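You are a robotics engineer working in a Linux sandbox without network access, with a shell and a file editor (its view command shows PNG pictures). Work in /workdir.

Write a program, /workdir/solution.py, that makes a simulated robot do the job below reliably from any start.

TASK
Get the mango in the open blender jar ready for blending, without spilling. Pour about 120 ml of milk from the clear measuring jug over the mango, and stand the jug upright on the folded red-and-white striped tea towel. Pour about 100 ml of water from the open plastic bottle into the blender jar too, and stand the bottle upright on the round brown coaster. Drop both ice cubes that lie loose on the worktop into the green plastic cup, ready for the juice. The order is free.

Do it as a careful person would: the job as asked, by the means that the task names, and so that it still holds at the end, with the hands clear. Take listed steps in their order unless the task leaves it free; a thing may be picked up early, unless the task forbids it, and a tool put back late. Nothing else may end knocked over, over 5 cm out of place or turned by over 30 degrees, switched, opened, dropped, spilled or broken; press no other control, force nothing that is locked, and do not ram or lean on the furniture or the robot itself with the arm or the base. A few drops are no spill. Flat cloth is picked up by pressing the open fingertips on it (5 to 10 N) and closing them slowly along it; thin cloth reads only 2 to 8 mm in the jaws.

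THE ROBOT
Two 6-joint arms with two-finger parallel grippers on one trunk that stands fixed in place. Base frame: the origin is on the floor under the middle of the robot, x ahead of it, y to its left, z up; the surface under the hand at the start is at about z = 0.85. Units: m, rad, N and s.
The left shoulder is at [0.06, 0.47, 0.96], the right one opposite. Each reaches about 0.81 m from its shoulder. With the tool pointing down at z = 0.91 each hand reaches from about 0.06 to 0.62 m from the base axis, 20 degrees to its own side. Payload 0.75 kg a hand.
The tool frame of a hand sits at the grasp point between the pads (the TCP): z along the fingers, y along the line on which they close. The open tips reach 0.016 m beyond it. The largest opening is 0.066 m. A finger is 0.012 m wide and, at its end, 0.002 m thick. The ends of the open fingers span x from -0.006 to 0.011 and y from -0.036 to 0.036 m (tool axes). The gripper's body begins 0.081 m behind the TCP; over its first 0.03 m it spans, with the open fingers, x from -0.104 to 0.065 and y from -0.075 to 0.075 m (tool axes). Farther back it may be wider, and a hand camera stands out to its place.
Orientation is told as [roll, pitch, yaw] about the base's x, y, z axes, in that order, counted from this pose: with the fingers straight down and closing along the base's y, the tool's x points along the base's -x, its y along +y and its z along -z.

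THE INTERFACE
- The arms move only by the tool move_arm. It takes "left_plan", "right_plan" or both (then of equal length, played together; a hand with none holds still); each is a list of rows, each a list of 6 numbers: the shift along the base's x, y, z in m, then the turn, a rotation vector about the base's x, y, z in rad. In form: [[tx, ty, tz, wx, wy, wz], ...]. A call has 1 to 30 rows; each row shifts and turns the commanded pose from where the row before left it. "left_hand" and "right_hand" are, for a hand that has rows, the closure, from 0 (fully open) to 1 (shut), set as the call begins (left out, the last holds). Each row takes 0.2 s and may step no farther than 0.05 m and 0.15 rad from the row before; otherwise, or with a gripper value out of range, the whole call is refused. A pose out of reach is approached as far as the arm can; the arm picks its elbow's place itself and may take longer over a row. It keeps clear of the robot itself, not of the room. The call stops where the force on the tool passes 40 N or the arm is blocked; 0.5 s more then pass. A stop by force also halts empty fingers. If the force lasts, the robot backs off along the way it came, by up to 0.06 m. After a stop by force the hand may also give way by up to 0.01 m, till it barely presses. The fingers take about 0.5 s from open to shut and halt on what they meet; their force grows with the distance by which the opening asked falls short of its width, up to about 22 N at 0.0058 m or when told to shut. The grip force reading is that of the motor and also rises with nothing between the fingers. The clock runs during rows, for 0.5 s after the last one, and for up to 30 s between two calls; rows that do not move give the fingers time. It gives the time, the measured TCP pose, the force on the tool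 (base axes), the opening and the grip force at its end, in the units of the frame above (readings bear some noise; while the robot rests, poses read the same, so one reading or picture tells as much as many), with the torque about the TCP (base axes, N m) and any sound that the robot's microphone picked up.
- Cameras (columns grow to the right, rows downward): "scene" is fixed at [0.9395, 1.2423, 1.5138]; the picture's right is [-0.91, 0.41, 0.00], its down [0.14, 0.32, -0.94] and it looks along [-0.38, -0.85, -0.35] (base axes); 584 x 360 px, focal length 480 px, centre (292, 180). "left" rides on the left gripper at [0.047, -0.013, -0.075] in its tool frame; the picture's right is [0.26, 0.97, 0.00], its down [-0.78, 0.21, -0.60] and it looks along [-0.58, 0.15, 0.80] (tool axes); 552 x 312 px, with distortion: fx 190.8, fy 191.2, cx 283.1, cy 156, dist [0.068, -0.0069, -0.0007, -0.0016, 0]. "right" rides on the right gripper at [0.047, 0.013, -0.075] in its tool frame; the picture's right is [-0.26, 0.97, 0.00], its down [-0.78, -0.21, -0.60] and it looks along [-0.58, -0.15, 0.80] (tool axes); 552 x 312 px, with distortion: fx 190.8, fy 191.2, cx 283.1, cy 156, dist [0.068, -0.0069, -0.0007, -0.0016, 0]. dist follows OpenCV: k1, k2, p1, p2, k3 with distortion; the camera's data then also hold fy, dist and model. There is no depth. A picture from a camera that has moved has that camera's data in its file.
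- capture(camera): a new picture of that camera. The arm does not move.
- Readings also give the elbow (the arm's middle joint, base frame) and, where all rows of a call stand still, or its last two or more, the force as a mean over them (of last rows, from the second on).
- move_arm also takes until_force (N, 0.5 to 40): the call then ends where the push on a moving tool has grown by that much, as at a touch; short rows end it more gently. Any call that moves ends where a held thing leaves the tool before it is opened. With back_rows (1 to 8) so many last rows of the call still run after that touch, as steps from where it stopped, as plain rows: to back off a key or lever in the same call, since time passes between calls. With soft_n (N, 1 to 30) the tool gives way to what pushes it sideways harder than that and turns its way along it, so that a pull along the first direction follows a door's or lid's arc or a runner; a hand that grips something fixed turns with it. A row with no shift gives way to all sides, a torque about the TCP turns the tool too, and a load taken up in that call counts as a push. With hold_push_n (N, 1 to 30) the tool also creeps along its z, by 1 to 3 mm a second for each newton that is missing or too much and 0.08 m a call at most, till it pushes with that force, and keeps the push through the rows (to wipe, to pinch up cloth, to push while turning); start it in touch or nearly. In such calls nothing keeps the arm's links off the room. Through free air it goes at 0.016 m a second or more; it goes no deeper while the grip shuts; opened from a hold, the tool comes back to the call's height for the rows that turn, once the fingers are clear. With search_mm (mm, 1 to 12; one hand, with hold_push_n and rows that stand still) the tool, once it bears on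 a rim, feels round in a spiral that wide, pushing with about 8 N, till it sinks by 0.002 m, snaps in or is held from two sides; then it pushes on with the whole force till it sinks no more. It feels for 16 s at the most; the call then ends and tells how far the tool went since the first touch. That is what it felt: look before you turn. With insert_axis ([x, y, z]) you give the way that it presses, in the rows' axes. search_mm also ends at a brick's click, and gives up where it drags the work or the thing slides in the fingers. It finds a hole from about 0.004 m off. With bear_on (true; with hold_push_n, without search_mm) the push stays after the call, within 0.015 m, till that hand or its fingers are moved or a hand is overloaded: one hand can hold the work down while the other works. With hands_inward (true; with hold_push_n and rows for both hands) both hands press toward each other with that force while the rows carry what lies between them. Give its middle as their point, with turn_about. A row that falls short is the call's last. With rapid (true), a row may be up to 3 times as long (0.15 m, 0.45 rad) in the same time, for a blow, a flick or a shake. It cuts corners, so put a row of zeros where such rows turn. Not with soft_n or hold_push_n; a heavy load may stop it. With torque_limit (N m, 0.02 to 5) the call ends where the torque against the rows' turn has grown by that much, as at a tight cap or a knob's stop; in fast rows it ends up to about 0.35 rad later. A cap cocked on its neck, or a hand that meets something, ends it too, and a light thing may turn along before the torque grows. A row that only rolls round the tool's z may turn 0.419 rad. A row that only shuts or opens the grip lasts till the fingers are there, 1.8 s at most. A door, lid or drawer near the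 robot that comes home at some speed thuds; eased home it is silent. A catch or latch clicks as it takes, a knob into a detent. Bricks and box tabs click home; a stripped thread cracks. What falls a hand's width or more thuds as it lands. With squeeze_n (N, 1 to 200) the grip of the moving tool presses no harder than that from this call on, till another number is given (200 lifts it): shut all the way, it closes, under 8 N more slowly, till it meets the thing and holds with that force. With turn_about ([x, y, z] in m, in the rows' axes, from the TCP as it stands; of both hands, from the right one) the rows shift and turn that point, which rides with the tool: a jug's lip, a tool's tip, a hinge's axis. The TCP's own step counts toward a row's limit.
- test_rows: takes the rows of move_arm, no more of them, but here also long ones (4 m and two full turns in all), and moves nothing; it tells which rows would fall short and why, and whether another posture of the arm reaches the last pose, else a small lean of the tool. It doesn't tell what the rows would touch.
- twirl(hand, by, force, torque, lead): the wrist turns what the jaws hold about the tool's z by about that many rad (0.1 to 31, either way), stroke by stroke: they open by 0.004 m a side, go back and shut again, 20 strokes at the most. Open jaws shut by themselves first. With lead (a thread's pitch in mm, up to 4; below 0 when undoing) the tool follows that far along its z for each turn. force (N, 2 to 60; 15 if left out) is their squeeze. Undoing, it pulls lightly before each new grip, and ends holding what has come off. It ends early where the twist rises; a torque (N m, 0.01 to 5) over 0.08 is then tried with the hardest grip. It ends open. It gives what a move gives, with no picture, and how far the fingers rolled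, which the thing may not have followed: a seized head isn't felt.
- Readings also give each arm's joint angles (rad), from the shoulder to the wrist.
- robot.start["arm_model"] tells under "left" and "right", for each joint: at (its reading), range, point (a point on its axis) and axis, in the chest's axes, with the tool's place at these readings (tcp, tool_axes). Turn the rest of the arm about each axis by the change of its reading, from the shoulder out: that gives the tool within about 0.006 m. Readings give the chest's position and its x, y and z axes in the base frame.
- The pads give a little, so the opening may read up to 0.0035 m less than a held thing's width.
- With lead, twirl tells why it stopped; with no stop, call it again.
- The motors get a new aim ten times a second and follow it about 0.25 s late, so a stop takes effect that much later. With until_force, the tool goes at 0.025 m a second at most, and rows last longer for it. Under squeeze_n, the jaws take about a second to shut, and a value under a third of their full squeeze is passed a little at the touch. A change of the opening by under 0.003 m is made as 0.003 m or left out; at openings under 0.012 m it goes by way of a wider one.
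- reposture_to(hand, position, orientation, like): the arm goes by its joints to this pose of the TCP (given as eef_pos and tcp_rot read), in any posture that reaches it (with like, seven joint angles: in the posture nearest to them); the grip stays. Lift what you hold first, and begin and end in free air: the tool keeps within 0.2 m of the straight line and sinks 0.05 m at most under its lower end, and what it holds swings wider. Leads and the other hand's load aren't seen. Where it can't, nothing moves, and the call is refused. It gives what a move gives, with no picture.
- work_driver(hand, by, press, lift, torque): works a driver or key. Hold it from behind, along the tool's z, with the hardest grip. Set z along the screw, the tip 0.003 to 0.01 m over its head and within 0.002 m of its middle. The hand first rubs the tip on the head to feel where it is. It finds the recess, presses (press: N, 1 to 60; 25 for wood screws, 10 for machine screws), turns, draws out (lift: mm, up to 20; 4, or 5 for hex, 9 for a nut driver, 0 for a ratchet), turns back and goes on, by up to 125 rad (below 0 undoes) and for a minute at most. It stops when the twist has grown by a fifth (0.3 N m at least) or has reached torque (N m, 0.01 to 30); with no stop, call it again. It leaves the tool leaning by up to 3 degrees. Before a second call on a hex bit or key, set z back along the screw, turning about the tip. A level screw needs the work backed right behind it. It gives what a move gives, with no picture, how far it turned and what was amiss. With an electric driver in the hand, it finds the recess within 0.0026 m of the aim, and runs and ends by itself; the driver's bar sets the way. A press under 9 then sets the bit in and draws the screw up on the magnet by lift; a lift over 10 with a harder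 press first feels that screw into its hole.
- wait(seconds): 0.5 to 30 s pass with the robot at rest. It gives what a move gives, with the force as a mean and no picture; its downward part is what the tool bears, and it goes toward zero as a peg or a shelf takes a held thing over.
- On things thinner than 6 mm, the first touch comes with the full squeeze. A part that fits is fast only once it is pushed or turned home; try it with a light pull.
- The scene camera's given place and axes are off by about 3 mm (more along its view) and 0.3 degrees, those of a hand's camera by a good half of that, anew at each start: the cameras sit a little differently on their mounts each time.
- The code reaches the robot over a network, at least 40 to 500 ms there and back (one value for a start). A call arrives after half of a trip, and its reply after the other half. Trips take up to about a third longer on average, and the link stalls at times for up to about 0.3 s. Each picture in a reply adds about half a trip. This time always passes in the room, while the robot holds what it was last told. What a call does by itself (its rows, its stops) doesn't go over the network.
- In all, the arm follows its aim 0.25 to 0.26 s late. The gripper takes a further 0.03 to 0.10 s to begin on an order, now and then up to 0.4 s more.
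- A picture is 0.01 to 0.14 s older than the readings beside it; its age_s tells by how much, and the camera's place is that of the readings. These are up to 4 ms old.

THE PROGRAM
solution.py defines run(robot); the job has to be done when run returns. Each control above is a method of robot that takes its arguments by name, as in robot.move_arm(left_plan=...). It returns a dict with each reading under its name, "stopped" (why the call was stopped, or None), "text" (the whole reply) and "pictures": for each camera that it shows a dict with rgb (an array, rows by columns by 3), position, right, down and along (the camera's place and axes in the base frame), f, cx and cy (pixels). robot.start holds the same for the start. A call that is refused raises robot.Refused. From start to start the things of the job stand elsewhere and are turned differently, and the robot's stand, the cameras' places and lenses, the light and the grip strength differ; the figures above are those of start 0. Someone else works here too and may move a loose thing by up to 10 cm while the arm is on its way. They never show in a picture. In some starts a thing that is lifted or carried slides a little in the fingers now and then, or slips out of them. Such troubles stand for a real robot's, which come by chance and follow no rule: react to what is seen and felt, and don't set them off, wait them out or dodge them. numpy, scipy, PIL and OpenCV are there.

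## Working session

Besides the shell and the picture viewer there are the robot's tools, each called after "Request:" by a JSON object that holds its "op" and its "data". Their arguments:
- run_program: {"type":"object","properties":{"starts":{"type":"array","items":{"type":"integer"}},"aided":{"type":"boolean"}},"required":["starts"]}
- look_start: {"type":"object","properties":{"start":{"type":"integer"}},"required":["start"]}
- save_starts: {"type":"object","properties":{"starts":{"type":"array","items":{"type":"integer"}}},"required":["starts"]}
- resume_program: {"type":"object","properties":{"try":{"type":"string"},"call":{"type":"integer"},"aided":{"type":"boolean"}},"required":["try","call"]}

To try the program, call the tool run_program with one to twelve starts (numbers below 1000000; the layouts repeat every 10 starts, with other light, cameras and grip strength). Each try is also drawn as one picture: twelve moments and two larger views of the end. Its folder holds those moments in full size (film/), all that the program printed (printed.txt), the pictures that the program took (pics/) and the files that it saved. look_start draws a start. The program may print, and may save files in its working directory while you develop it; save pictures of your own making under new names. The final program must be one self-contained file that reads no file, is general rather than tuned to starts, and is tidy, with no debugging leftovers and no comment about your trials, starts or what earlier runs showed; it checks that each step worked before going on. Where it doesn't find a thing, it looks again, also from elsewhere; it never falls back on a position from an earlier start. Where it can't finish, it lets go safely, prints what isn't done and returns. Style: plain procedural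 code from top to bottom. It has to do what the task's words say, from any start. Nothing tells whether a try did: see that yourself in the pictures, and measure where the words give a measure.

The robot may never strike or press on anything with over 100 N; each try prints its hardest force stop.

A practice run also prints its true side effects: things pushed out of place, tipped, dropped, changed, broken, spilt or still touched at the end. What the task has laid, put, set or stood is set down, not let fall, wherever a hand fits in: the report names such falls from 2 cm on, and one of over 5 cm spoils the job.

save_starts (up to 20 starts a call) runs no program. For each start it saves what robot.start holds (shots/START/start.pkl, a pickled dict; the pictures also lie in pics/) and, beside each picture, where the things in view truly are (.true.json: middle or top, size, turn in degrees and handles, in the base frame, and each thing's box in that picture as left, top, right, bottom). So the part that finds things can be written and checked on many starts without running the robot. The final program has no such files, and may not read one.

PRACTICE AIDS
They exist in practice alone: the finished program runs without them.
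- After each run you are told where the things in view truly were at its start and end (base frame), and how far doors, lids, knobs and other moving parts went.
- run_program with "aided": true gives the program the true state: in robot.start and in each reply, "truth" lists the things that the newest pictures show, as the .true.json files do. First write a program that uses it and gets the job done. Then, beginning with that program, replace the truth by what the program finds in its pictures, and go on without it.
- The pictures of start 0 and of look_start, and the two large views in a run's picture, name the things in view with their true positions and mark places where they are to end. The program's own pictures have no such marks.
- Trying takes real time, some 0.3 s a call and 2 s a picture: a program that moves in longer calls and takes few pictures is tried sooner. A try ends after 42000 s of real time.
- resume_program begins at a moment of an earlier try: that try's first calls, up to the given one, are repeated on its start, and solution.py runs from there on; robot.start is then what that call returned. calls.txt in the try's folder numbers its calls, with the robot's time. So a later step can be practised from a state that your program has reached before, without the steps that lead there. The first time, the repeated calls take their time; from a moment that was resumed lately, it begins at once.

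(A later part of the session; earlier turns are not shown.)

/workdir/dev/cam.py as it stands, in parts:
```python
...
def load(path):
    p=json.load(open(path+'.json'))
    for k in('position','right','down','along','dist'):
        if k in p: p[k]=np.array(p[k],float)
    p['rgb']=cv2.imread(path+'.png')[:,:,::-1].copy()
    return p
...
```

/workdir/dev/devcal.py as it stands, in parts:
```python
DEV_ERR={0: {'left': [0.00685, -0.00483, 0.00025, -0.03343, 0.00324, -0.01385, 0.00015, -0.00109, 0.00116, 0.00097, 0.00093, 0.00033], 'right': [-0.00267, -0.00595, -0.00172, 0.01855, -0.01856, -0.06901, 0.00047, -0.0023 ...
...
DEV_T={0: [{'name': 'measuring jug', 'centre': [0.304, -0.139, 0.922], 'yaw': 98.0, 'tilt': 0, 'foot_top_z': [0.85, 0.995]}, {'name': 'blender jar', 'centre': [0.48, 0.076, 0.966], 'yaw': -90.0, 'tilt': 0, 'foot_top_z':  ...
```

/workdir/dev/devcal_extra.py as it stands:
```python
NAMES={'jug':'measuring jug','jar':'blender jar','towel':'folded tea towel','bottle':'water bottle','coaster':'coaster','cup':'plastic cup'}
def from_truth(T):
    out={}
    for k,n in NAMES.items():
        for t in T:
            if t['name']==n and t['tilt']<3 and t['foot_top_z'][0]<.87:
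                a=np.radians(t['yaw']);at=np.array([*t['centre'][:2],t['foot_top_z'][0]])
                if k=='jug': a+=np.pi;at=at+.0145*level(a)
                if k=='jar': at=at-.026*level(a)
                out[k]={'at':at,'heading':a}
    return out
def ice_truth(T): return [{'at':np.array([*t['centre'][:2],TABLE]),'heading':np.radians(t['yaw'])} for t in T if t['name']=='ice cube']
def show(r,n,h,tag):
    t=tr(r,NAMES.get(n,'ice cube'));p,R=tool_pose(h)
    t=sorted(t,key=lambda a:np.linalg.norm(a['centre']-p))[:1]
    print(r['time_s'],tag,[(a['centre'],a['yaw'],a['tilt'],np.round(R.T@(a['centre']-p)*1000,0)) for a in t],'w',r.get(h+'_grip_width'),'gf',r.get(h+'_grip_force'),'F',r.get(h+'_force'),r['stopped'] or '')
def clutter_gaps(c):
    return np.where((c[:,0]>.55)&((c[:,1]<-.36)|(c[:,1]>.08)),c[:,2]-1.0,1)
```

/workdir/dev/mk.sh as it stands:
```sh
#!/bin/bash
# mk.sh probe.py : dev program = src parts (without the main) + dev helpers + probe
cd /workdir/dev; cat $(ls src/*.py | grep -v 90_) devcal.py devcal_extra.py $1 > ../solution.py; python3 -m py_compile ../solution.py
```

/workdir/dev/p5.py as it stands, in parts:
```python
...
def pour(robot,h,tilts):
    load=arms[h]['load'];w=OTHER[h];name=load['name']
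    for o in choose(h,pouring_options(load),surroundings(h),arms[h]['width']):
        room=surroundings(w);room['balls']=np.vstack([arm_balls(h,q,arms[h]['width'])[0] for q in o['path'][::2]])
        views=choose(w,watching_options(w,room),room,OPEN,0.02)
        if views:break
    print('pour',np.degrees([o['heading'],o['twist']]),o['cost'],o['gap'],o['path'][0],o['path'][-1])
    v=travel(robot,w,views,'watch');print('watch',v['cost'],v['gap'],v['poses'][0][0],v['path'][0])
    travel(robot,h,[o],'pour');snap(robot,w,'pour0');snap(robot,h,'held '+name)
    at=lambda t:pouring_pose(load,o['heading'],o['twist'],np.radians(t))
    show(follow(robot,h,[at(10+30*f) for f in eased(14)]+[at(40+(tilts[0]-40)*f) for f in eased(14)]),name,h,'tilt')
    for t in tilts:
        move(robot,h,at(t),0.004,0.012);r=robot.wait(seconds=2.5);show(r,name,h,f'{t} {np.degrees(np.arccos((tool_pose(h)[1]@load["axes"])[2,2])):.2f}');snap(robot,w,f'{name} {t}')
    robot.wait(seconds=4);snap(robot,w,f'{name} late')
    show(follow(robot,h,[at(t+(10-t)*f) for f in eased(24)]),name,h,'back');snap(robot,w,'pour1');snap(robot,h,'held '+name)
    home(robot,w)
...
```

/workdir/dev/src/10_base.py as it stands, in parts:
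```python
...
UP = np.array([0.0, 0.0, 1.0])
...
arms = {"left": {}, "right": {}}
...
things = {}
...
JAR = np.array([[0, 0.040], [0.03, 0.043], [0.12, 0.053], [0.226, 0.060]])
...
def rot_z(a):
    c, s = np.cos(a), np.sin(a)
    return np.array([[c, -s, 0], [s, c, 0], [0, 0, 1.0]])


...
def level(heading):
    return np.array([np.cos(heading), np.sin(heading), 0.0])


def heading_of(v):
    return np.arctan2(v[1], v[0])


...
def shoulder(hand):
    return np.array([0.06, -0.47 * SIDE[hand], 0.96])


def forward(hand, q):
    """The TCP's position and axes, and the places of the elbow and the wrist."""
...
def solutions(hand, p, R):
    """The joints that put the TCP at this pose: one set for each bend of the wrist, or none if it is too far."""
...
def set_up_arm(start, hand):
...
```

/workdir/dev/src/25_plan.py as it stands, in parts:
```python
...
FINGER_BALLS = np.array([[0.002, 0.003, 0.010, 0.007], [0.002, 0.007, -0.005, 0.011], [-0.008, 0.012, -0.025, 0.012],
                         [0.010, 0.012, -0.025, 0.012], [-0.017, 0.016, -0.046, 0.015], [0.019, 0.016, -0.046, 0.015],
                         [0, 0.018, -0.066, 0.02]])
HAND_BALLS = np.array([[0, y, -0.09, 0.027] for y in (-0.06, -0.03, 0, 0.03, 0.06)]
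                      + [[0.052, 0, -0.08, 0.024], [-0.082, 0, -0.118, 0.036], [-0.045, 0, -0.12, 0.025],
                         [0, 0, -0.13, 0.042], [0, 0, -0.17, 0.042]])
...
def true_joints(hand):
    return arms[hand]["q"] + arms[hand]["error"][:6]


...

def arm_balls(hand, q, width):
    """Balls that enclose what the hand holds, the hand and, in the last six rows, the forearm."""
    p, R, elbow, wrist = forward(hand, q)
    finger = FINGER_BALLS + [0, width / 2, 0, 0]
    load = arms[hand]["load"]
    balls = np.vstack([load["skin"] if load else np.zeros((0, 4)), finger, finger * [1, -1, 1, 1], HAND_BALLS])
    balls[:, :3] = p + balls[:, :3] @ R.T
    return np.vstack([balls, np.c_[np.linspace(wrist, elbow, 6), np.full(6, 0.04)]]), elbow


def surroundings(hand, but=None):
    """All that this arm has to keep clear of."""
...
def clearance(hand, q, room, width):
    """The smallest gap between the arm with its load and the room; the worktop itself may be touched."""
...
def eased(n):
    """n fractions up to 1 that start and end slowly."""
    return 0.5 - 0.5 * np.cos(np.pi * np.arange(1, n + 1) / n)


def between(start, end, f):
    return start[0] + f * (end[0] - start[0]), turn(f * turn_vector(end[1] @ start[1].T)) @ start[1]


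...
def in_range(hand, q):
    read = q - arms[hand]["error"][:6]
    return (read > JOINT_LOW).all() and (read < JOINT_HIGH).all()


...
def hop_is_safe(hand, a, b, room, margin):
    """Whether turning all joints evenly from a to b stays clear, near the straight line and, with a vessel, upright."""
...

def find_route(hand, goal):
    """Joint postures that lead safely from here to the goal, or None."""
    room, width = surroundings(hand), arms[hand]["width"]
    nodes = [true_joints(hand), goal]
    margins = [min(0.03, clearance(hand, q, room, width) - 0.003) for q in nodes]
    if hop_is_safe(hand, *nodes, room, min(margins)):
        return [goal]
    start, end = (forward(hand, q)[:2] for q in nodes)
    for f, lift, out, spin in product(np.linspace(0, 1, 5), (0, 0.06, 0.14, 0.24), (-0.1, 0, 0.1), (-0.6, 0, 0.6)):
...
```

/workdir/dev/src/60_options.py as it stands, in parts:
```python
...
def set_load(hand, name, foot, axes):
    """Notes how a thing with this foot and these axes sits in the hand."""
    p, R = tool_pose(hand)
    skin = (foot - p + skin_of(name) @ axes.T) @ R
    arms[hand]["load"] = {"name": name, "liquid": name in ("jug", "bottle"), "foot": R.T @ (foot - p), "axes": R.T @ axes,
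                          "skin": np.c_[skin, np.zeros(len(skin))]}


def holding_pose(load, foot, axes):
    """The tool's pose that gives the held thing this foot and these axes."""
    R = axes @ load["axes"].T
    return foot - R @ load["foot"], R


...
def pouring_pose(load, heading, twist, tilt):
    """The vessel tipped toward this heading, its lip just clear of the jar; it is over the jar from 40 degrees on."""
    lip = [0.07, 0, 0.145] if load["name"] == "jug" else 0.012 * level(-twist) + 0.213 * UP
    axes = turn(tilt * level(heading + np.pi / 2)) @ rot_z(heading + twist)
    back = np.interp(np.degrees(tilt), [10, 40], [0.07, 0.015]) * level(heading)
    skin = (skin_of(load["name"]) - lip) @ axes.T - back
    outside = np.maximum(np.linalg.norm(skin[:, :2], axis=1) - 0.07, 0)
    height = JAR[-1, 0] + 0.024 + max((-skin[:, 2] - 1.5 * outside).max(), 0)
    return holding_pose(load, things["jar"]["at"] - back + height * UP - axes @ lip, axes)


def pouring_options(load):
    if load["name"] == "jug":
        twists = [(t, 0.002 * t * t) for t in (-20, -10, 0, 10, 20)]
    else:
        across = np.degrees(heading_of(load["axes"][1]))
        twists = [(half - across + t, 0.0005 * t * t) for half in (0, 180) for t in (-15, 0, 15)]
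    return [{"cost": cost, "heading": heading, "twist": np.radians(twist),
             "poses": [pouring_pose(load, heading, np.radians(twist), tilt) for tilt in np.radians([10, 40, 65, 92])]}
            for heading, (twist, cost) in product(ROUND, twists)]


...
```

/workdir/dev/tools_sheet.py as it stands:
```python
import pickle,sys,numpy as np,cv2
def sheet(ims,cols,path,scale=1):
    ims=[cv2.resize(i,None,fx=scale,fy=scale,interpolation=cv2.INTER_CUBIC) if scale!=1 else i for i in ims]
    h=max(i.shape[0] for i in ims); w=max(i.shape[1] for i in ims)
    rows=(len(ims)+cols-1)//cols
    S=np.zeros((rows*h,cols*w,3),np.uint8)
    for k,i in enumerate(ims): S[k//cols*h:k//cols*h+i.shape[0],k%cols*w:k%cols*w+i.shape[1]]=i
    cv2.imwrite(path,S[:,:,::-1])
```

```bash
cd /workdir/dev; python3 - <<'E'
s=open('src/25_plan.py').read()
old=s[s.index('def find_route('):]
new='''def waypoints(hand, a, b):
    """Postures above the line from a to b, and some with a nearly straight wrist, where its bend can change sides."""
    start, end = forward(hand, a)[:2], forward(hand, b)[:2]
    points = [np.array([waist, lean, 1.9 - lean, roll, bend, -roll]) for waist, lean, roll, bend in
              product(np.linspace(a[0], b[0], 3), (-0.6, -0.25, 0.1), (-1.4, 0, 1.4), (-0.25, 0.25))]
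    for f, lift, out, spin in product(np.linspace(0, 1, 5), (0, 0.07, 0.15, 0.25), (-0.1, 0, 0.1), (-0.6, 0, 0.6)):
        if out == 0 or spin == 0:
            p, R = between(start, end, f)
            points += solutions(hand, p + lift * UP + out * level(heading_of(p - shoulder(hand))), rot_z(spin) @ R)
    return [q for q in points if in_range(hand, q) and q[2] > 0.7 and abs(q[4]) > 0.2]


def find_route(hand, goal):
    """Joint postures that lead safely from here to the goal, or None."""
    room, width = surroundings(hand), arms[hand]["width"]
    nodes = [true_joints(hand), goal]
    margins = [min(0.03, clearance(hand, q, room, width) - 0.003) for q in nodes]
    if hop_is_safe(hand, *nodes, room, min(margins)):
        return [goal]
    nodes += [q for q in waypoints(hand, *nodes) if clearance(hand, q, room, width) > 0.035]
    margins += [0.03] * (len(nodes) - 2)
    cost = 0.6 + cdist(*[np.array(nodes) * [2, 2, 1.5, 0.6, 0.8, 0.5]] * 2) ** 1.5
    checked = set()
    for _ in range(2000):
        before, route = dijkstra(cost, indices=0, return_predecessors=True)[1], [1]
        while route[0] > 0:
            route.insert(0, before[route[0]])
        if route[0] < 0:
            break
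        for i, j in set(zip(route, route[1:])) - checked:
            if not hop_is_safe(hand, nodes[i], nodes[j], room, min(margins[i], margins[j])):
                cost[i, j] = np.inf
                break
            checked.add((i, j))
        else:
            return [nodes[i] for i in route[1:]]
    return None


'''
open('src/25_plan.py','w').write(s.replace(old,new))
E
./mk.sh p5.py; for s in 0 1 2 3 4 5 6 7 8 9; do echo == $s;python3 fake.py $s 2>&1 | grep -v '^ ' | cut -c1-190; done
```

```text
== 0
bottle grasp 0.0716995028332768 0.04168151999906446 [ 0.3024  0.2216  2.2944 -0.8553 -0.7371  0.4897]
pour [290. 130.] 0.7380511108527397 0.016005261844761167 [ 0.9562  0.0147  1.6536 -1.1844  1.1074  1.3014] [ 0.9933  0.2353  1.5598 -1.3115  1.6518  0.1263]
watch 1.7153843291585555 0.025203495238091227 [0.3846 0.0469 1.0143] [ 1.1953  0.4274  1.5146 -1.3277  0.619   1.6015]
place 0.08741907520758946 0.036000000000000226 [-0.5603 -0.0202  2.3156 -1.6979 -1.1769  0.9114]
jug grasp 0.0886884797193451 0.031715414064962366 [ 1.4503  0.4007  1.934   1.6584 -1.1471 -0.8718]
pour [330.  10.] 1.3920179196377855 0.013773125814163132 [ 1.2863  0.5444  0.9602 -0.0145  0.3798  0.196 ] [ 0.8906  0.5167  0.9211  1.6946  0.5006 -0.0714]
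watch 1.534045780470636 0.03875551454222447 [0.48   0.2118 1.014 ] [ 0.1825  0.3317  1.6692 -1.9143 -1.2379  1.2398]
place 0.07141285172603323 0.04000000000000012 [ 0.4287  0.3199  1.7768 -1.4097 -0.5848  1.1396]
ice 0 grasp 0.07846162736667403 0.03200000000000001 [ 0.7557  0.0511  2.1964  0.      0.8942 -1.5831]
drop 0.07684539270022968 0.03718425623082591
ice 1 grasp 0.031783453375953445 0.031999999999999786 [ 0.9387  0.0669  2.1752  0.      0.8994 -0.6495]
drop 0.07684539270022835 0.03718425623082616
rows 492 hops 41 time 2.4486258029937744
== 1
bottle grasp 0.08342430829076572 0.06249759518518649 [ 0.3113  0.2008  2.3296 -1.3769 -1.01    0.6425]
pour [280.  38.] 0.7359273317564066 0.015961619992263358 [ 0.9447  0.0836  1.5683 -1.1475  0.9434  1.1986] [ 1.0041  0.293   1.4756 -1.3463  1.5026  0.0624]
watch 1.522870736528267 0.0393551347029985 [ 0.3844 -0.0032  1.0144] [ 1.1513  0.287   1.737   1.6869 -0.5645 -1.4084]
place 0.09590371244611448 0.036000000000000115 [-0.2364 -0.0193  2.3145 -1.9078 -1.4238  0.8513]
jug grasp 0.095921193445686 0.07149759518518617 [ 1.4407  0.2653  2.1713  1.7841 -1.2912 -0.7396]
pour [350.  10.] 1.1455439188022796 0.013773125814163144 [ 1.0722  0.1257  1.5948  1.219   0.5658 -1.1699] [0.6832 0.4966 0.9548 1.7056 1.0501 0.0106]
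watch 1.5290465733045868 0.03762776841352359 [0.48   0.1616 1.014 ] [ 0.2951  0.3675  1.6128 -1.8894 -1.1474  1.2967]
place 0.06555743492641458 0.04000000000000001 [ 0.3862  0.3015  1.8058 -1.2817 -0.4761  1.0689]
ice 0 grasp 0.3573176037682153 0.03140192378864679 [ 0.9336  0.0737  2.2901  0.7102  0.4124 -1.1553]
drop 0.005424999999999999 0.07939812748392053
ice 1 grasp 1.4602961521839912 0.016235686990031983 [ 0.6853  0.4012  1.8866  1.0428  0.7287 -1.8034]
drop 0.005424999999999999 0.07939812748392047
rows 492 hops 42 time 2.4921205043792725
== 2
bottle grasp 0.07300886314277794 0.062497595185186376 [ 0.4763  0.2351  2.2712 -0.8642 -0.731   0.501 ]
pour [340.   3.] 0.7375701114386841 0.016035604126130452 [ 0.6359  0.2534  1.3352  1.1454  1.1193 -1.2104] [0.6016 0.4807 1.1809 1.327  1.6619 0.0095]
watch 1.8214268367570927 0.03904217976172653 [ 0.3419 -0.0778  1.0209] [ 1.1772  0.0281  2.0751  1.5746 -0.5826 -1.2602]
place 0.10477643443870571 0.03599999999999978 [-0.2506 -0.0265  2.3234 -1.9719 -1.4941  0.8221]
jug grasp 0.7334975395397805 0.0662863697740751 [ 0.6821 -0.3566  2.7766 -1.0525 -0.503   0.7243]
pour [330.   0.] 0.9118488249582265 0.013601777732548864 [ 1.2657  0.3427  1.1622 -0.1856  0.5917  0.414 ] [0.7019 0.4286 0.951  1.4334 0.8798 0.2646]
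watch 1.5744256970567094 0.02885453211129637 [0.48   0.1119 1.0137] [ 0.3997  0.42    1.5288  1.2624  1.0652 -1.7781]
place 0.08623657917281746 0.04000000000000023 [ 0.4018  0.1287  1.9388 -1.7787 -0.5614  1.4549]
ice 0 grasp 0.014541598332603226 0.03200000000000001 [ 0.9306  0.1956  1.9936 -0.      0.9524  0.2848]
drop 0.9799677471248406 0.03067838740618568
ice 1 grasp 0.03828729144646893 0.03200000000000023 [ 1.1263  0.3594  1.7389 -0.      1.0433  0.7598]
drop 0.9799677471248517 0.030678387406185805
rows 492 hops 44 time 2.6693930625915527
== 3
bottle grasp 0.07749215054841638 0.04494884491150464 [ 0.9107  0.1927  2.3433  1.0312 -0.8263 -0.5465]
pour [300. 256.] 0.7495282799841613 0.0157427743550248 [ 1.0906  0.2534  1.3415 -1.1812  1.4206  1.3529] [ 1.0854  0.489   1.1694 -1.2836  1.9423  0.0653]
watch 2.223710797051309 0.033898866878016534 [ 0.3895 -0.0558  1.0636] [ 0.9091  0.0837  1.6846 -0.0549  0.5224  0.0716]
place 0.08710920371987423 0.036000000000000115 [ 0.8399 -0.0291  2.3266  1.6973 -1.177  -0.9092]
jug grasp 0.27452081596301736 0.07149759518518617 [ 0.3645  0.0824  2.4659 -0.942  -0.7997  0.502 ]
pour [130.   0.] 1.4373083779243117 0.013601777732548666 [ 0.4837  0.4343  1.1227  0.3856  0.387  -0.5963] [ 0.9702  0.4985  0.8326 -1.2684  0.6553 -0.4163]
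watch 1.5090661442676314 0.03865506880505692 [0.385  0.1068 1.0138] [ 1.0174  0.0227  2.1099  1.422  -0.4486 -1.1808]
place 0.07031754988654432 0.04000000000000034 [ 0.4493  0.3339  1.7546  1.4256 -0.5881 -1.1555]
ice 0 grasp 1.1663609276019158 0.01398353870436863 [ 0.8912  0.3556  1.9664  1.9881 -0.4568 -1.5182]
drop 0.14987050947439748 0.08512411853877673
ice 1 grasp 0.37538143911616667 0.03140192378864679 [ 0.8386  0.2953  1.955   0.6954  0.7131 -1.4895]
drop 0.14987050947439748 0.08618088937195703
rows 492 hops 40 time 2.56095290184021
== 4
bottle grasp 0.07320035035346965 0.045131781307260484 [ 0.7976  0.2455  2.2532  0.7115 -0.674  -0.4297]
pour [280. 139.] 0.7397260644109698 0.016022206349453404 [ 0.92    0.3296  1.2228 -1.0772  0.9653  1.0757] [ 0.9738  0.5493  1.0665 -1.3398  1.5078 -0.0936]
watch 1.67965735919268 0.02613160112195647 [ 0.4264 -0.0357  1.0141] [ 1.0852  0.3139  1.6965 -1.4081  0.6633  1.7335]
place 0.09512498165265644 0.036000000000000004 [ 0.9139 -0.0129  2.3065  1.8197 -1.3219 -0.8843]
jug grasp 0.711631458297362 0.014309853134683838 [ 1.235   0.2142  2.2571  1.4374 -1.0168 -0.7145]
pour [340.  10.] 0.93731672524238 0.01377312581416312 [ 1.0133  0.1435  1.5709  1.1496  0.4621 -1.071 ] [ 0.5996  0.4383  1.0499  1.7277  0.9659 -0.0479]
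watch 2.0463513042161057 0.024531188928934945 [0.5023 0.1589 1.0208] [ 0.3133  0.3374  1.6355  1.2957  0.9801 -1.7776]
place 0.23570140003026469 0.025521208599540213 [ 0.375   0.1591  2.0199 -1.1682 -0.5093  0.9332]
ice 0 grasp 0.015182292149688376 0.03200000000000001 [ 0.875   0.2008  1.9859  0.      0.9549 -0.3293]
drop 0.6528189129901754 0.07478969338717736
ice 1 grasp 0.03210173249967954 0.03200000000000001 [ 0.9904  0.4073  1.6603  0.      1.074  -0.6677]
drop 0.6528189129901742 0.07478969338717723
rows 492 hops 44 time 2.5218653678894043
== 5
bottle grasp 0.07628817232261326 0.05282740951533934 [ 1.0297  0.2714  2.2082  1.0168 -0.7689 -0.5899]
pour [290. 274.] 0.7380555850827618 0.016022206349453533 [ 1.0851  0.3091  1.2536 -1.1595  1.2672  1.2506] [ 1.1011  0.5493  1.0665 -1.32    1.8007 -0.0217]
watch 1.6644659489975173 0.026319427515143844 [ 0.3845 -0.0532  1.0143] [ 1.0957  0.1565  1.929   1.5626 -0.512  -1.2939]
place 0.08924126862102305 0.03599999999999967 [ 0.9973  0.0015  2.2884  1.7114 -1.1911 -0.9154]
jug grasp 0.32708010279536254 0.07149759518518628 [ 0.011   0.0316  2.5405 -1.1364 -0.9046  0.5474]
pour [130.   0.] 1.0882190177186333 0.013601777732548864 [ 0.3872  0.3517  1.2521  0.6457  0.3939 -0.8784] [ 0.907   0.3142  1.1254 -1.3855  0.5686 -0.2592]
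watch 1.5169976369299738 0.03869885383104681 [0.385  0.0569 1.0136] [ 1.0897  0.149   1.9424  1.5488 -0.5069 -1.2815]
place 0.07098384173562641 0.04000000000000034 [ 0.4569  0.3414  1.7425  1.4374 -0.594  -1.1652]
Traceback (most recent call last):
sol.Trouble: the left arm finds no safe way to grasp
== 6
bottle grasp 0.11596286112976913 0.062497595185186154 [-0.0817  0.1518  2.4113 -1.6921 -1.2303  0.6158]
pour [340. 176.] 0.7363572819020072 0.016022206349453606 [ 0.4797  0.3123  1.2488  1.1599  1.2733 -1.2516] [0.4644 0.5531 1.0601 1.3201 1.8065 0.023 ]
watch 1.8867680413922092 0.0209072196405634 [ 0.4343 -0.0033  1.0143] [ 1.0463  0.3545  1.6322 -1.4116  0.4752  1.6326]
place 0.07584761037148693 0.03599999999999989 [ 0.715   0.0901  2.1713  1.5267 -0.9515 -0.9607]
jug grasp 0.27913425835909333 0.07149759518518628 [ 0.5934  0.064   2.4933 -1.1404 -0.8953  0.5626]
pour [340.  10.] 1.4236367672180914 0.013773125814163538 [ 1.0731  0.2907  1.363   0.9869  0.4391 -0.8828] [0.6805 0.5834 0.8077 1.6509 0.8746 0.0612]
watch 2.2134944764727575 0.02436239416869105 [0.53   0.1467 1.0424] [ 0.3528  0.5207  1.1049  0.832   1.2706 -1.3748]
place 0.07468790075914673 0.04000000000000001 [ 0.3186  0.456   1.5543 -1.5093 -0.5183  1.2915]
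ice 0 grasp 0.024798520392310272 0.03200000000000001 [ 0.7776  0.2045  1.9803 -0.      0.9567  0.4809]
drop 0.14566597135600798 0.059827547031422706
ice 1 grasp 0.1870354206983018 0.03158458443092791 [ 0.7092  0.2717  1.9066 -0.2107  0.755   0.7257]
drop 0.145665971356008 0.059827547031422595
rows 492 hops 42 time 2.5397348403930664
== 7
bottle grasp 0.0932039422164056 0.062497595185186376 [ 0.2411  0.1909  2.3464 -1.5815 -1.1495  0.6493]
pour [290.  29.] 0.7500133198672507 0.015676996231127886 [ 0.9284  0.2521  1.3454 -1.1482  1.1098  1.2165] [ 0.9635  0.479   1.1866 -1.3273  1.6555 -0.0069]
watch 1.6491501552007681 0.026824271316993796 [ 0.4345 -0.0032  1.0141] [ 1.046   0.3554  1.6316 -1.4122  0.4749  1.6332]
place 0.09110708845097117 0.03599999999999978 [-0.335   0.0134  2.2732 -1.7665 -1.2572  0.907 ]
jug grasp 0.4039962677556076 0.07149759518518606 [ 1.1176 -0.0008  2.5859  0.6096 -0.7322 -0.3276]
pour [340.  10.] 1.4610317672180877 0.013773125814163576 [ 1.0731  0.2907  1.363   0.9869  0.4391 -0.8828] [0.6805 0.5834 0.8077 1.6509 0.8746 0.0612]
watch 2.054334586704346 0.034394275067305954 [0.4783 0.194  1.0424] [ 0.3182  0.1248  1.7804  1.085   0.8381 -1.5098]
place 0.07936256018134002 0.0399999999999999 [ 0.3271  0.4256  1.6052 -1.5593 -0.6684  1.2647]
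ice 0 grasp 0.34668878718527707 0.0314019237886469 [ 0.8024  0.344   1.8752  0.5384  0.5266 -0.9568]
drop 0.5151528251994334 0.040698415513570035
ice 1 grasp 0.3766970270612139 0.03140192378864679 [ 1.2667  0.6593  1.3206 -0.5752  1.0592  1.5109]
drop 0.5151528251994325 0.04069841551357012
rows 492 hops 42 time 2.378391742706299
== 8
bottle grasp 0.07271612831923184 0.04104514507171068 [ 0.9963  0.2178  2.3008  0.9453 -0.774  -0.5275]
pour [350.  81.] 0.7400270219256255 0.015906910848367917 [ 0.8009  0.3142  1.2482  1.0224  0.8301 -0.9913] [0.7309 0.515  1.125  1.3465 1.3721 0.1004]
watch 2.0713875374414283 0.02354445154612325 [ 0.3416 -0.1279  1.021 ] [ 1.1095 -0.1103  2.239   1.4949 -0.5257 -1.2078]
place 0.0889229104793958 0.036000000000000004 [ 0.8497  0.0445  2.2326  1.7642 -1.2524 -0.9181]
jug grasp 0.10276030093345774 0.07149759518518628 [-0.2388  0.2252  2.2389 -1.8556 -1.3507  0.6948]
pour [130.  10.] 0.9599518398759358 0.013773125814163144 [ 0.2531  0.4501  1.0784  0.8881  0.6833 -1.1686] [ 0.8243  0.3096  1.0304 -0.9256  0.6154 -0.7585]
watch 1.520210727482012 0.03885999607515465 [0.3848 0.0069 1.0138] [ 1.1465  0.2785  1.7524  1.6747 -0.5596 -1.3965]
Traceback (most recent call last):
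sol.Trouble: the right arm finds no safe way to place
== 9
bottle grasp 0.19829405946438047 0.061238419242794995 [ 1.2361  0.1321  2.4434 -1.0835  1.4611  2.6129]
pour [340. 148.] 0.7479438262188068 0.015776785160705013 [ 0.5366  0.1569  1.4758  1.1766  1.1929 -1.2977] [ 0.5127  0.3826  1.3401  1.3059  1.732  -0.0726]
watch 1.8259843030316956 0.04786506111946495 [ 0.3415 -0.028   1.0212] [ 1.2293  0.1632  1.8933  1.664  -0.6304 -1.3381]
place 0.08829362148632958 0.036000000000000115 [-0.2593 -0.0019  2.2927 -1.708  -1.1874  0.915 ]
jug grasp 0.3874829148020404 0.07149759518518628 [ 1.2652  0.007   2.5752  0.9238 -0.8228 -0.4674]
pour [350.  10.] 1.1173999188022745 0.013773125814163128 [ 1.0722  0.1257  1.5948  1.219   0.5658 -1.1699] [0.6832 0.4966 0.9548 1.7056 1.0501 0.0106]
watch 1.7598561697178816 0.03374424912062151 [0.462  0.1539 1.029 ] [ 0.3858  0.2084  1.7123  1.0989  0.9205 -1.5878]
place 0.05051260876098779 0.04000000000000001 [ 0.4457  0.1405  2.0463 -1.0659 -0.4607  0.8636]
ice 0 grasp 0.5187373396093239 0.01826764941979688 [ 0.661   0.2045  1.9804  0.      0.9567 -0.9796]
drop 0.1467506812346098 0.06312810784269576
ice 1 grasp 0.10941890470327083 0.029119464185091423 [ 0.7079  0.3565  1.7436 -0.      1.0414  1.4932]
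drop 0.14675068123460985 0.06312810784269585
rows 492 hops 47 time 2.501246690750122
```

Request:
{"op": "run_program", "data": {"starts": [7], "aided": true}}

```text
start 7: the program crashed; ended at 24 s after 14 calls; force stops 0; side effects: water bottle is still touched; picture: runs/011_start7/film.png
truly, at the start (base frame, m): measuring jug middle [0.352, -0.216, 0.922], turned 130.0 degrees; blender jar middle [0.53, 0.026, 0.966], turned -90.0 degrees; folded tea towel middle [0.661, -0.212, 0.858], turned 98.0 degrees; water bottle middle [0.338, 0.222, 0.956], turned -136.0 degrees; coaster middle [0.413, 0.404, 0.853], turned 92.0 degrees; ice cube middle [0.359, 0.084, 0.861], turned 13.0 degrees; plastic cup middle [0.392, -0.016, 0.9], turned -178.0 degrees; tea strainer middle [0.4, -0.45, 0.874], turned -90.0 degrees; spoon middle [0.34, 0.75, 0.859], turned -90.0 degrees; drinking glass middle [0.59, -0.42, 0.912], turned -50.0 degrees; drinking glass middle [0.6, -0.55, 0.912], turned -30.0 degrees
truly, at the end (base frame, m): measuring jug middle [0.352, -0.216, 0.922], turned 130.0 degrees; blender jar middle [0.53, 0.026, 0.966], turned -90.0 degrees; folded tea towel middle [0.661, -0.212, 0.858], turned 98.0 degrees; water bottle middle [0.342, 0.223, 0.99], turned -133.0 degrees; coaster middle [0.413, 0.404, 0.853], turned 92.0 degrees; plastic cup middle [0.392, -0.016, 0.9], turned -178.0 degrees; mango piece middle [0.506, 0.065, 0.952], turned -101.0 degrees; mango piece middle [0.53, 0.098, 0.957], turned 173.0 degrees; mango piece middle [0.546, 0.092, 0.96], turned 132.0 degrees; mango piece middle [0.535, 0.07, 0.989], turned -16.0 degrees; mango piece middle [0.516, 0.034, 0.975], turned -21.0 degrees; tea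 strainer middle [0.4, -0.45, 0.874], turned -90.0 degrees; blender speed dial middle [0.645, 0.15, 0.936], turned to 0.0 degrees (shut 0.0, open 120.0); mango middle [0.668, 0.398, 0.883], turned -28.0 degrees; drinking glass middle [0.59, -0.42, 0.912], turned -50.0 degrees; blender base middle [0.74, 0.15, 0.931], turned -90.0 degrees
truly, parts that move: blender speed dial turns from 0 (shut) to 120 (open) degrees: 0 at the start, 0 to 0 on the way, 0 at the end; drive coupling turns from 0 (shut) to 360 (open) degrees: -0 at the start, -0 to -0 on the way, -0 at the end
bottle grasp 0.0932039422164056 0.062497595185186376 [ 0.2411  0.1909  2.3464 -1.5815 -1.1495  0.6493]
18.3 at [([0.34, 0.222, 0.956], -135.0, 0, array([-25.,   1., -17.]))] w 0.066 gf 0.1 F [2.2, -0.3, 4.9] 
20.5 grip [([0.343, 0.223, 0.957], -134.0, 0, array([-26.,   4., -18.]))] w 0.0566 gf 32.3 F [1.2, 1.5, 4.5] 
23.5 lift [([0.342, 0.223, 0.99], -133.0, 3, array([-25.,   4., -17.]))] w 0.0565 gf 31.8 F [0.9, -1.4, -14.1] 
Traceback (most recent call last):
  File "solution.py", line 771, in run
    pour(robot,'left',np.arange(68,88.1,2))
    ~~~~^^^^^^^^^^^^^^^^^^^^^^^^^^^^^^^^^^^
  File "solution.py", line 746, in pour
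    print('pour',np.degrees([o['heading'],o['twist']]),o['cost'],o['gap'],o['path'][0],o['path'][-1])
                             ^
UnboundLocalError: cannot access local variable 'o' where it is not associated with a value
```

```bash
cd /workdir/dev; sed -i 's/.009 if h==.right. else .022)/.009 if h=="right" else .0566 if k.get("squeeze_n",99)>12 else .022)/' fake.py; python3 fake.py 7 | head -3; cat > t3.py <<'E'
from lib import *
exec(open('devcal.py').read());exec(open('devcal_extra.py').read())
L=pickle.load(open('../runs/011_start7/log.pkl','rb'));st=pickle.load(open('../shots/7/start.pkl','rb'))
for h in arms:set_up_arm(st,h);arms[h]['error']=np.array(DEV_ERR[7][h])
things.update(from_truth(DEV_T[7]));h='left';arms[h]['q']=L[2]['q'];set_load(h,'bottle',things['bottle']['at'],rot_z(things['bottle']['heading']));load=arms[h]['load'];print(load['foot'],load['axes'])
room=surroundings(h)
o=[o for o in pouring_options(load) if abs(o['heading']-np.radians(290))<.01]
for a in o:
    print([[round(clearance(h,q,room,.0566),3) for q in solutions(h,*p)] for p in a['poses']])
E
python3 t3.py
```

```text
bottle grasp 0.0932039422164056 0.062497595185186376 [ 0.2411  0.1909  2.3464 -1.5815 -1.1495  0.6493]
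[ 0.0751 -0.0002  0.0185] [[-0.2326 -0.2457 -0.941 ]
 [-0.7251  0.6887 -0.0006]
 [ 0.6482  0.6822 -0.3384]]
[[], [], [], []]
[[], [], [], []]
[[], [], [], []]Traceback (most recent call last):
  File "/workdir/dev/fake.py", line 24, in <module>
    f=Fake();S.run(f);print('rows',f.rows,'hops',f.hops,'time',time.time()-t0)
             ~~~~~^^^
  File "/workdir/solution.py", line 771, in run
    pour(robot,'left',np.arange(68,88.1,2))
    ~~~~^^^^^^^^^^^^^^^^^^^^^^^^^^^^^^^^^^^
  File "/workdir/solution.py", line 746, in pour
    print('pour',np.degrees([o['heading'],o['twist']]),o['cost'],o['gap'],o['path'][0],o['path'][-1])
                             ^
UnboundLocalError: cannot access local variable 'o' where it is not associated with a value
Traceback (most recent call last):
  File "/workdir/dev/t3.py", line 9, in <module>
    print([[round(clearance(h,q,room,.0566),3) for q in solutions(h,*p)] for p in a['poses']])
                  ~~~~~~~~~^^^^^^^^^^^^^^^^
  File "/workdir/dev/src/25_plan.py", line 60, in clearance
    return (np.minimum(np.minimum(gaps, clutter_gaps(c)), c[:, 2] - TABLE + 0.03) - balls[:, 3]).min()
                                        ^^^^^^^^^^^^
NameError: name 'clutter_gaps' is not defined
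```

```bash
cd /workdir/dev; python3 - <<'E'
s=open('src/25_plan.py').read()
s=s.replace('''def arm_balls(hand, q, width):
    """Balls that enclose what the hand holds, the hand and, in the last six rows, the forearm."""
    p, R, elbow, wrist = forward(hand, q)
    finger = FINGER_BALLS + [0, width / 2, 0, 0]
    load = arms[hand]["load"]
    balls = np.vstack([load["skin"] if load else np.zeros((0, 4)), finger, finger * [1, -1, 1, 1], HAND_BALLS])
''','''def hand_balls(load, width):
    finger = FINGER_BALLS + [0, width / 2, 0, 0]
    return np.vstack([load["skin"] if load else np.zeros((0, 4)), finger, finger * [1, -1, 1, 1], HAND_BALLS])


def arm_balls(hand, q, width):
    """Balls that enclose what the hand holds, the hand and, in the last six rows, the forearm."""
    p, R, elbow, wrist = forward(hand, q)
    balls = hand_balls(arms[hand]["load"], width)
''')
open('src/25_plan.py','w').write(s)
s=open('src/60_options.py').read()
old=s[s.index('    back = np.interp(np.degrees(tilt)'):s.index('def pouring_options')]
new='''    back = np.interp(np.degrees(tilt), [10, 45], [0.08, 0.015]) * level(heading)
    p, R = holding_pose(load, -back - axes @ lip, axes)
    balls = hand_balls(load, load["width"])
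    c, radius = p + balls[:, :3] @ R.T, balls[:, 3]
    outside = np.maximum(np.linalg.norm(c[:, :2], axis=1) - radius - 0.075, 0)
    return things["jar"]["at"] + p + (JAR[-1, 0] + 0.024 + (radius - c[:, 2] - 1.5 * outside).max()) * UP, R


'''
s=s.replace(old,new).replace('from 40 degrees on','from 45 degrees on').replace('[10, 40, 65, 92]','[10, 28, 45, 60, 75, 92]')
s=s.replace('''"skin": np.c_[skin, np.zeros(len(skin))]}''','''"skin": np.c_[skin, np.zeros(len(skin))], "width": arms[hand]["width"]}''')
open('src/60_options.py','w').write(s)
s=open('p5.py').read()
s=s.replace("[at(10+30*f) for f in eased(14)]+[at(40+(tilts[0]-40)*f) for f in eased(14)]","[at(10+(tilts[0]-10)*f) for f in eased(28)]")
open('p5.py','w').write(s)
E
./mk.sh p5.py; python3 fake.py 7
```

```text
bottle grasp 0.0932039422164056 0.062497595185186376 [ 0.2411  0.1909  2.3464 -1.5815 -1.1495  0.6493]
pour [290.  44.] 0.4204366603218042 0.021397530509330763 [ 0.9632  0.3747  1.2051 -1.2227  1.3839  1.3273] [ 0.9748  0.4855  1.2854 -1.5622  1.6731  0.1671]
watch 1.8216701363859513 0.03964083213258706 [ 0.3916 -0.0279  1.021 ] [ 1.1089  0.2208  1.8113  1.6613 -0.5259 -1.4004]
place 0.09110708845097117 0.03599999999999978 [-0.335   0.0134  2.2732 -1.7665 -1.2572  0.907 ]
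jug grasp 0.4039962677556076 0.07149759518518606 [ 1.1176 -0.0008  2.5859  0.6096 -0.7322 -0.3276]
pour [340.  20.] 1.4079789811059515 0.01726660507030542 [ 1.0004  0.2469  1.4672  1.2815  0.6247 -1.2477] [ 0.6624  0.4859  1.1028  2.0008  0.9679 -0.3589]
watch 1.650812576419443 0.02683914081795933 [0.4926 0.1549 1.0138] [ 0.3735  0.247   1.7997 -1.723  -0.757   1.3291]
place 0.07936256018134002 0.0399999999999999 [ 0.3271  0.4256  1.6052 -1.5593 -0.6684  1.2647]
ice 0 grasp 0.34668878718527707 0.0314019237886469 [ 0.8024  0.344   1.8752  0.5384  0.5266 -0.9568]
drop 0.5151528251994334 0.040698415513570035
ice 1 grasp 0.3766970270612139 0.03140192378864679 [ 1.2667  0.6593  1.3206 -0.5752  1.0592  1.5109]
drop 0.5151528251994325 0.04069841551357012
rows 492 hops 46 time 2.105168581008911
```

Request:
{"op": "run_program", "data": {"starts": [7], "aided": true}}

```text
start 7: the program crashed; ended at 133 s after 67 calls; force stops 0; side effects: water bottle is still touched; picture: runs/012_start7/film.png
truly, at the start (base frame, m): measuring jug middle [0.352, -0.216, 0.922], turned 130.0 degrees; blender jar middle [0.53, 0.026, 0.966], turned -90.0 degrees; folded tea towel middle [0.661, -0.212, 0.858], turned 98.0 degrees; water bottle middle [0.338, 0.222, 0.956], turned -136.0 degrees; coaster middle [0.413, 0.404, 0.853], turned 92.0 degrees; ice cube middle [0.359, 0.084, 0.861], turned 13.0 degrees; plastic cup middle [0.392, -0.016, 0.9], turned -178.0 degrees; tea strainer middle [0.4, -0.45, 0.874], turned -90.0 degrees; spoon middle [0.34, 0.75, 0.859], turned -90.0 degrees; drinking glass middle [0.59, -0.42, 0.912], turned -50.0 degrees; drinking glass middle [0.6, -0.55, 0.912], turned -30.0 degrees
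truly, at the end (base frame, m): measuring jug middle [0.352, -0.216, 0.922], turned 130.0 degrees; blender jar middle [0.53, 0.026, 0.966], turned -90.0 degrees; folded tea towel middle [0.661, -0.212, 0.858], turned 98.0 degrees; water bottle middle [0.547, 0.23, 1.13], turned -62.0 degrees; coaster middle [0.413, 0.404, 0.853], turned 92.0 degrees; plastic cup middle [0.392, -0.016, 0.9], turned -178.0 degrees; mango piece middle [0.535, 0.07, 0.989], turned -16.0 degrees; drive coupling middle [0.74, 0.15, 0.993], turned to -0.0 degrees (shut 0.0, open 360.0); mango piece middle [0.516, 0.034, 0.975], turned -21.0 degrees; safety pin middle [0.74, 0.112, 1.0], slid to -0.0 (shut 0.0, open 0.005); blender base middle [0.74, 0.15, 0.931], turned -90.0 degrees; tea strainer middle [0.4, -0.45, 0.874], turned -90.0 degrees; mango middle [0.668, 0.398, 0.883], turned -28.0 degrees; mango middle [0.7, 0.477, 0.884], turned -20.0 degrees; green tray middle [0.731, 0.464, 0.864], turned -115.0 degrees; drinking glass middle [0.59, -0.42, 0.912], turned -50.0 degrees
truly, parts that move: blender speed dial turns from 0 (shut) to 120 (open) degrees: 0 at the start, 0 to 0 on the way, 0 at the end; drive coupling turns from 0 (shut) to 360 (open) degrees: -0 at the start, -0 to -0 on the way, -0 at the end; pulse button slides from 0 (shut) to 3 (open) mm: -0 at the start, -0 to -0 on the way, -0 at the end; safety pin slides from 0 (shut) to 5 (open) mm: -0 at the start, -0 to -0 on the way, -0 at the end
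ch 1.8216701363859513 0.03972360434770438 [ 0.3916 -0.0279  1.021 ] [ 1.1089  0.2208  1.8113  1.6613 -0.5259 -1.4004]
44.2 tilt [([0.491, 0.157, 1.141], 0.0, 69, array([-22.,   1., -18.]))] w 0.0561 gf 31.3 F [12.1, -16.2, -1.9] 
49.8 68.0 68.84 [([0.49, 0.162, 1.147], 1.0, 69, array([-22.,   1., -17.]))] w 0.0561 gf 31.8 F [5.1, -6.2, -9.2] 
55.4 70.0 69.57 [([0.488, 0.165, 1.154], 2.0, 69, array([-22.,   1., -18.]))] w 0.0561 gf 31.3 F [10.0, -15.8, -2.9] 
61.5 72.0 71.85 [([0.487, 0.168, 1.151], 4.0, 72, array([-21.,   1., -18.]))] w 0.0561 gf 31.4 F [9.4, -11.4, -4.0] 
67.5 74.0 73.67 [([0.487, 0.168, 1.148], 5.0, 74, array([-22.,   1., -18.]))] w 0.0561 gf 32.1 F [11.3, -15.2, -1.3] 
73.7 76.0 75.76 [([0.486, 0.168, 1.148], 6.0, 76, array([-22.,   1., -18.]))] w 0.0561 gf 31.4 F [6.1, -8.9, -2.7] 
79.8 78.0 77.43 [([0.485, 0.169, 1.148], 8.0, 77, array([-21.,   1., -18.]))] w 0.0561 gf 31.5 F [1.7, -0.1, -2.6] 
86.0 80.0 79.27 [([0.485, 0.169, 1.144], 9.0, 79, array([-22.,   1., -18.]))] w 0.0561 gf 31.2 F [1.8, -2.8, 0.7] 
92.3 82.0 81.53 [([0.486, 0.169, 1.139], 11.0, 81, array([-22.,   1., -17.]))] w 0.0561 gf 31.4 F [-0.6, 2.0, 1.3] 
98.5 84.0 84.36 [([0.486, 0.168, 1.134], 14.0, 84, array([-21.,   1., -18.]))] w 0.0561 gf 31.6 F [1.3, -1.7, 0.5] 
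104.2 86.0 85.94 [([0.487, 0.168, 1.134], 15.0, 86, array([-21.,   1., -17.]))] w 0.0561 gf 31.9 F [-2.6, 4.2, 0.1] 
110.2 88.0 88.64 [([0.487, 0.169, 1.132], 17.0, 89, array([-21.,   1., -18.]))] w 0.056 gf 31.5 F [-4.6, 6.1, -1.3] 
122.2 back [([0.495, 0.148, 1.153], -19.0, 13, array([-22.,  -2., -18.]))] w 0.056 gf 30.9 F [0.5, -4.0, -9.5] 
Traceback (most recent call last):
  File "solution.py", line 776, in run
    place(robot,'left','coaster',.006,OPEN);home(robot,'left')
    ~~~~~^^^^^^^^^^^^^^^^^^^^^^^^^^^^^^^^^^
  File "solution.py", line 763, in place
    o=travel(robot,h,choose(h,standing_options(load,foot),surroundings(h),arms[h]['width']),'place');print('place',o['cost'],o['gap'],o['path'][0])
  File "solution.py", line 534, in travel
    hop(robot, hand, q)
    ~~~^^^^^^^^^^^^^^^^
  File "solution.py", line 522, in hop
    raise Trouble(f"the {hand} arm refused a move ({refusal})") from None
<run_path>.Trouble: the left arm refused a move (it found no way there; nothing moved)
```

```bash
cd /workdir/dev; cat > t2.py <<'E'
from lib import *
L=pickle.load(open('../runs/012_start7/log.pkl','rb'))
print([(i,v['tag']) for i,v in enumerate(L)])
sheet([np.rot90(L[i]['rgb'],2) for i in (0,1,3,5,4,13)],2,'../tmp/a.png',1)
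sheet([np.rot90(L[i]['rgb'],2)[50:312,170:380] for i in range(6,18)],6,'../tmp/b.png',1)
E
python3 t2.py
```

```text
[(0, 'pre bottle'), (1, 'at bottle'), (2, 'grip bottle'), (3, 'lift bottle'), (4, 'pour0'), (5, 'held bottle'), (6, 'bottle 68.0'), (7, 'bottle 70.0'), (8, 'bottle 72.0'), (9, 'bottle 74.0'), (10, 'bottle 76.0'), (11, 'bottle 78.0'), (12, 'bottle 80.0'), (13, 'bottle 82.0'), (14, 'bottle 84.0'), (15, 'bottle 86.0'), (16, 'bottle 88.0'), (17, 'bottle late'), (18, 'pour1'), (19, 'held bottle')]
```

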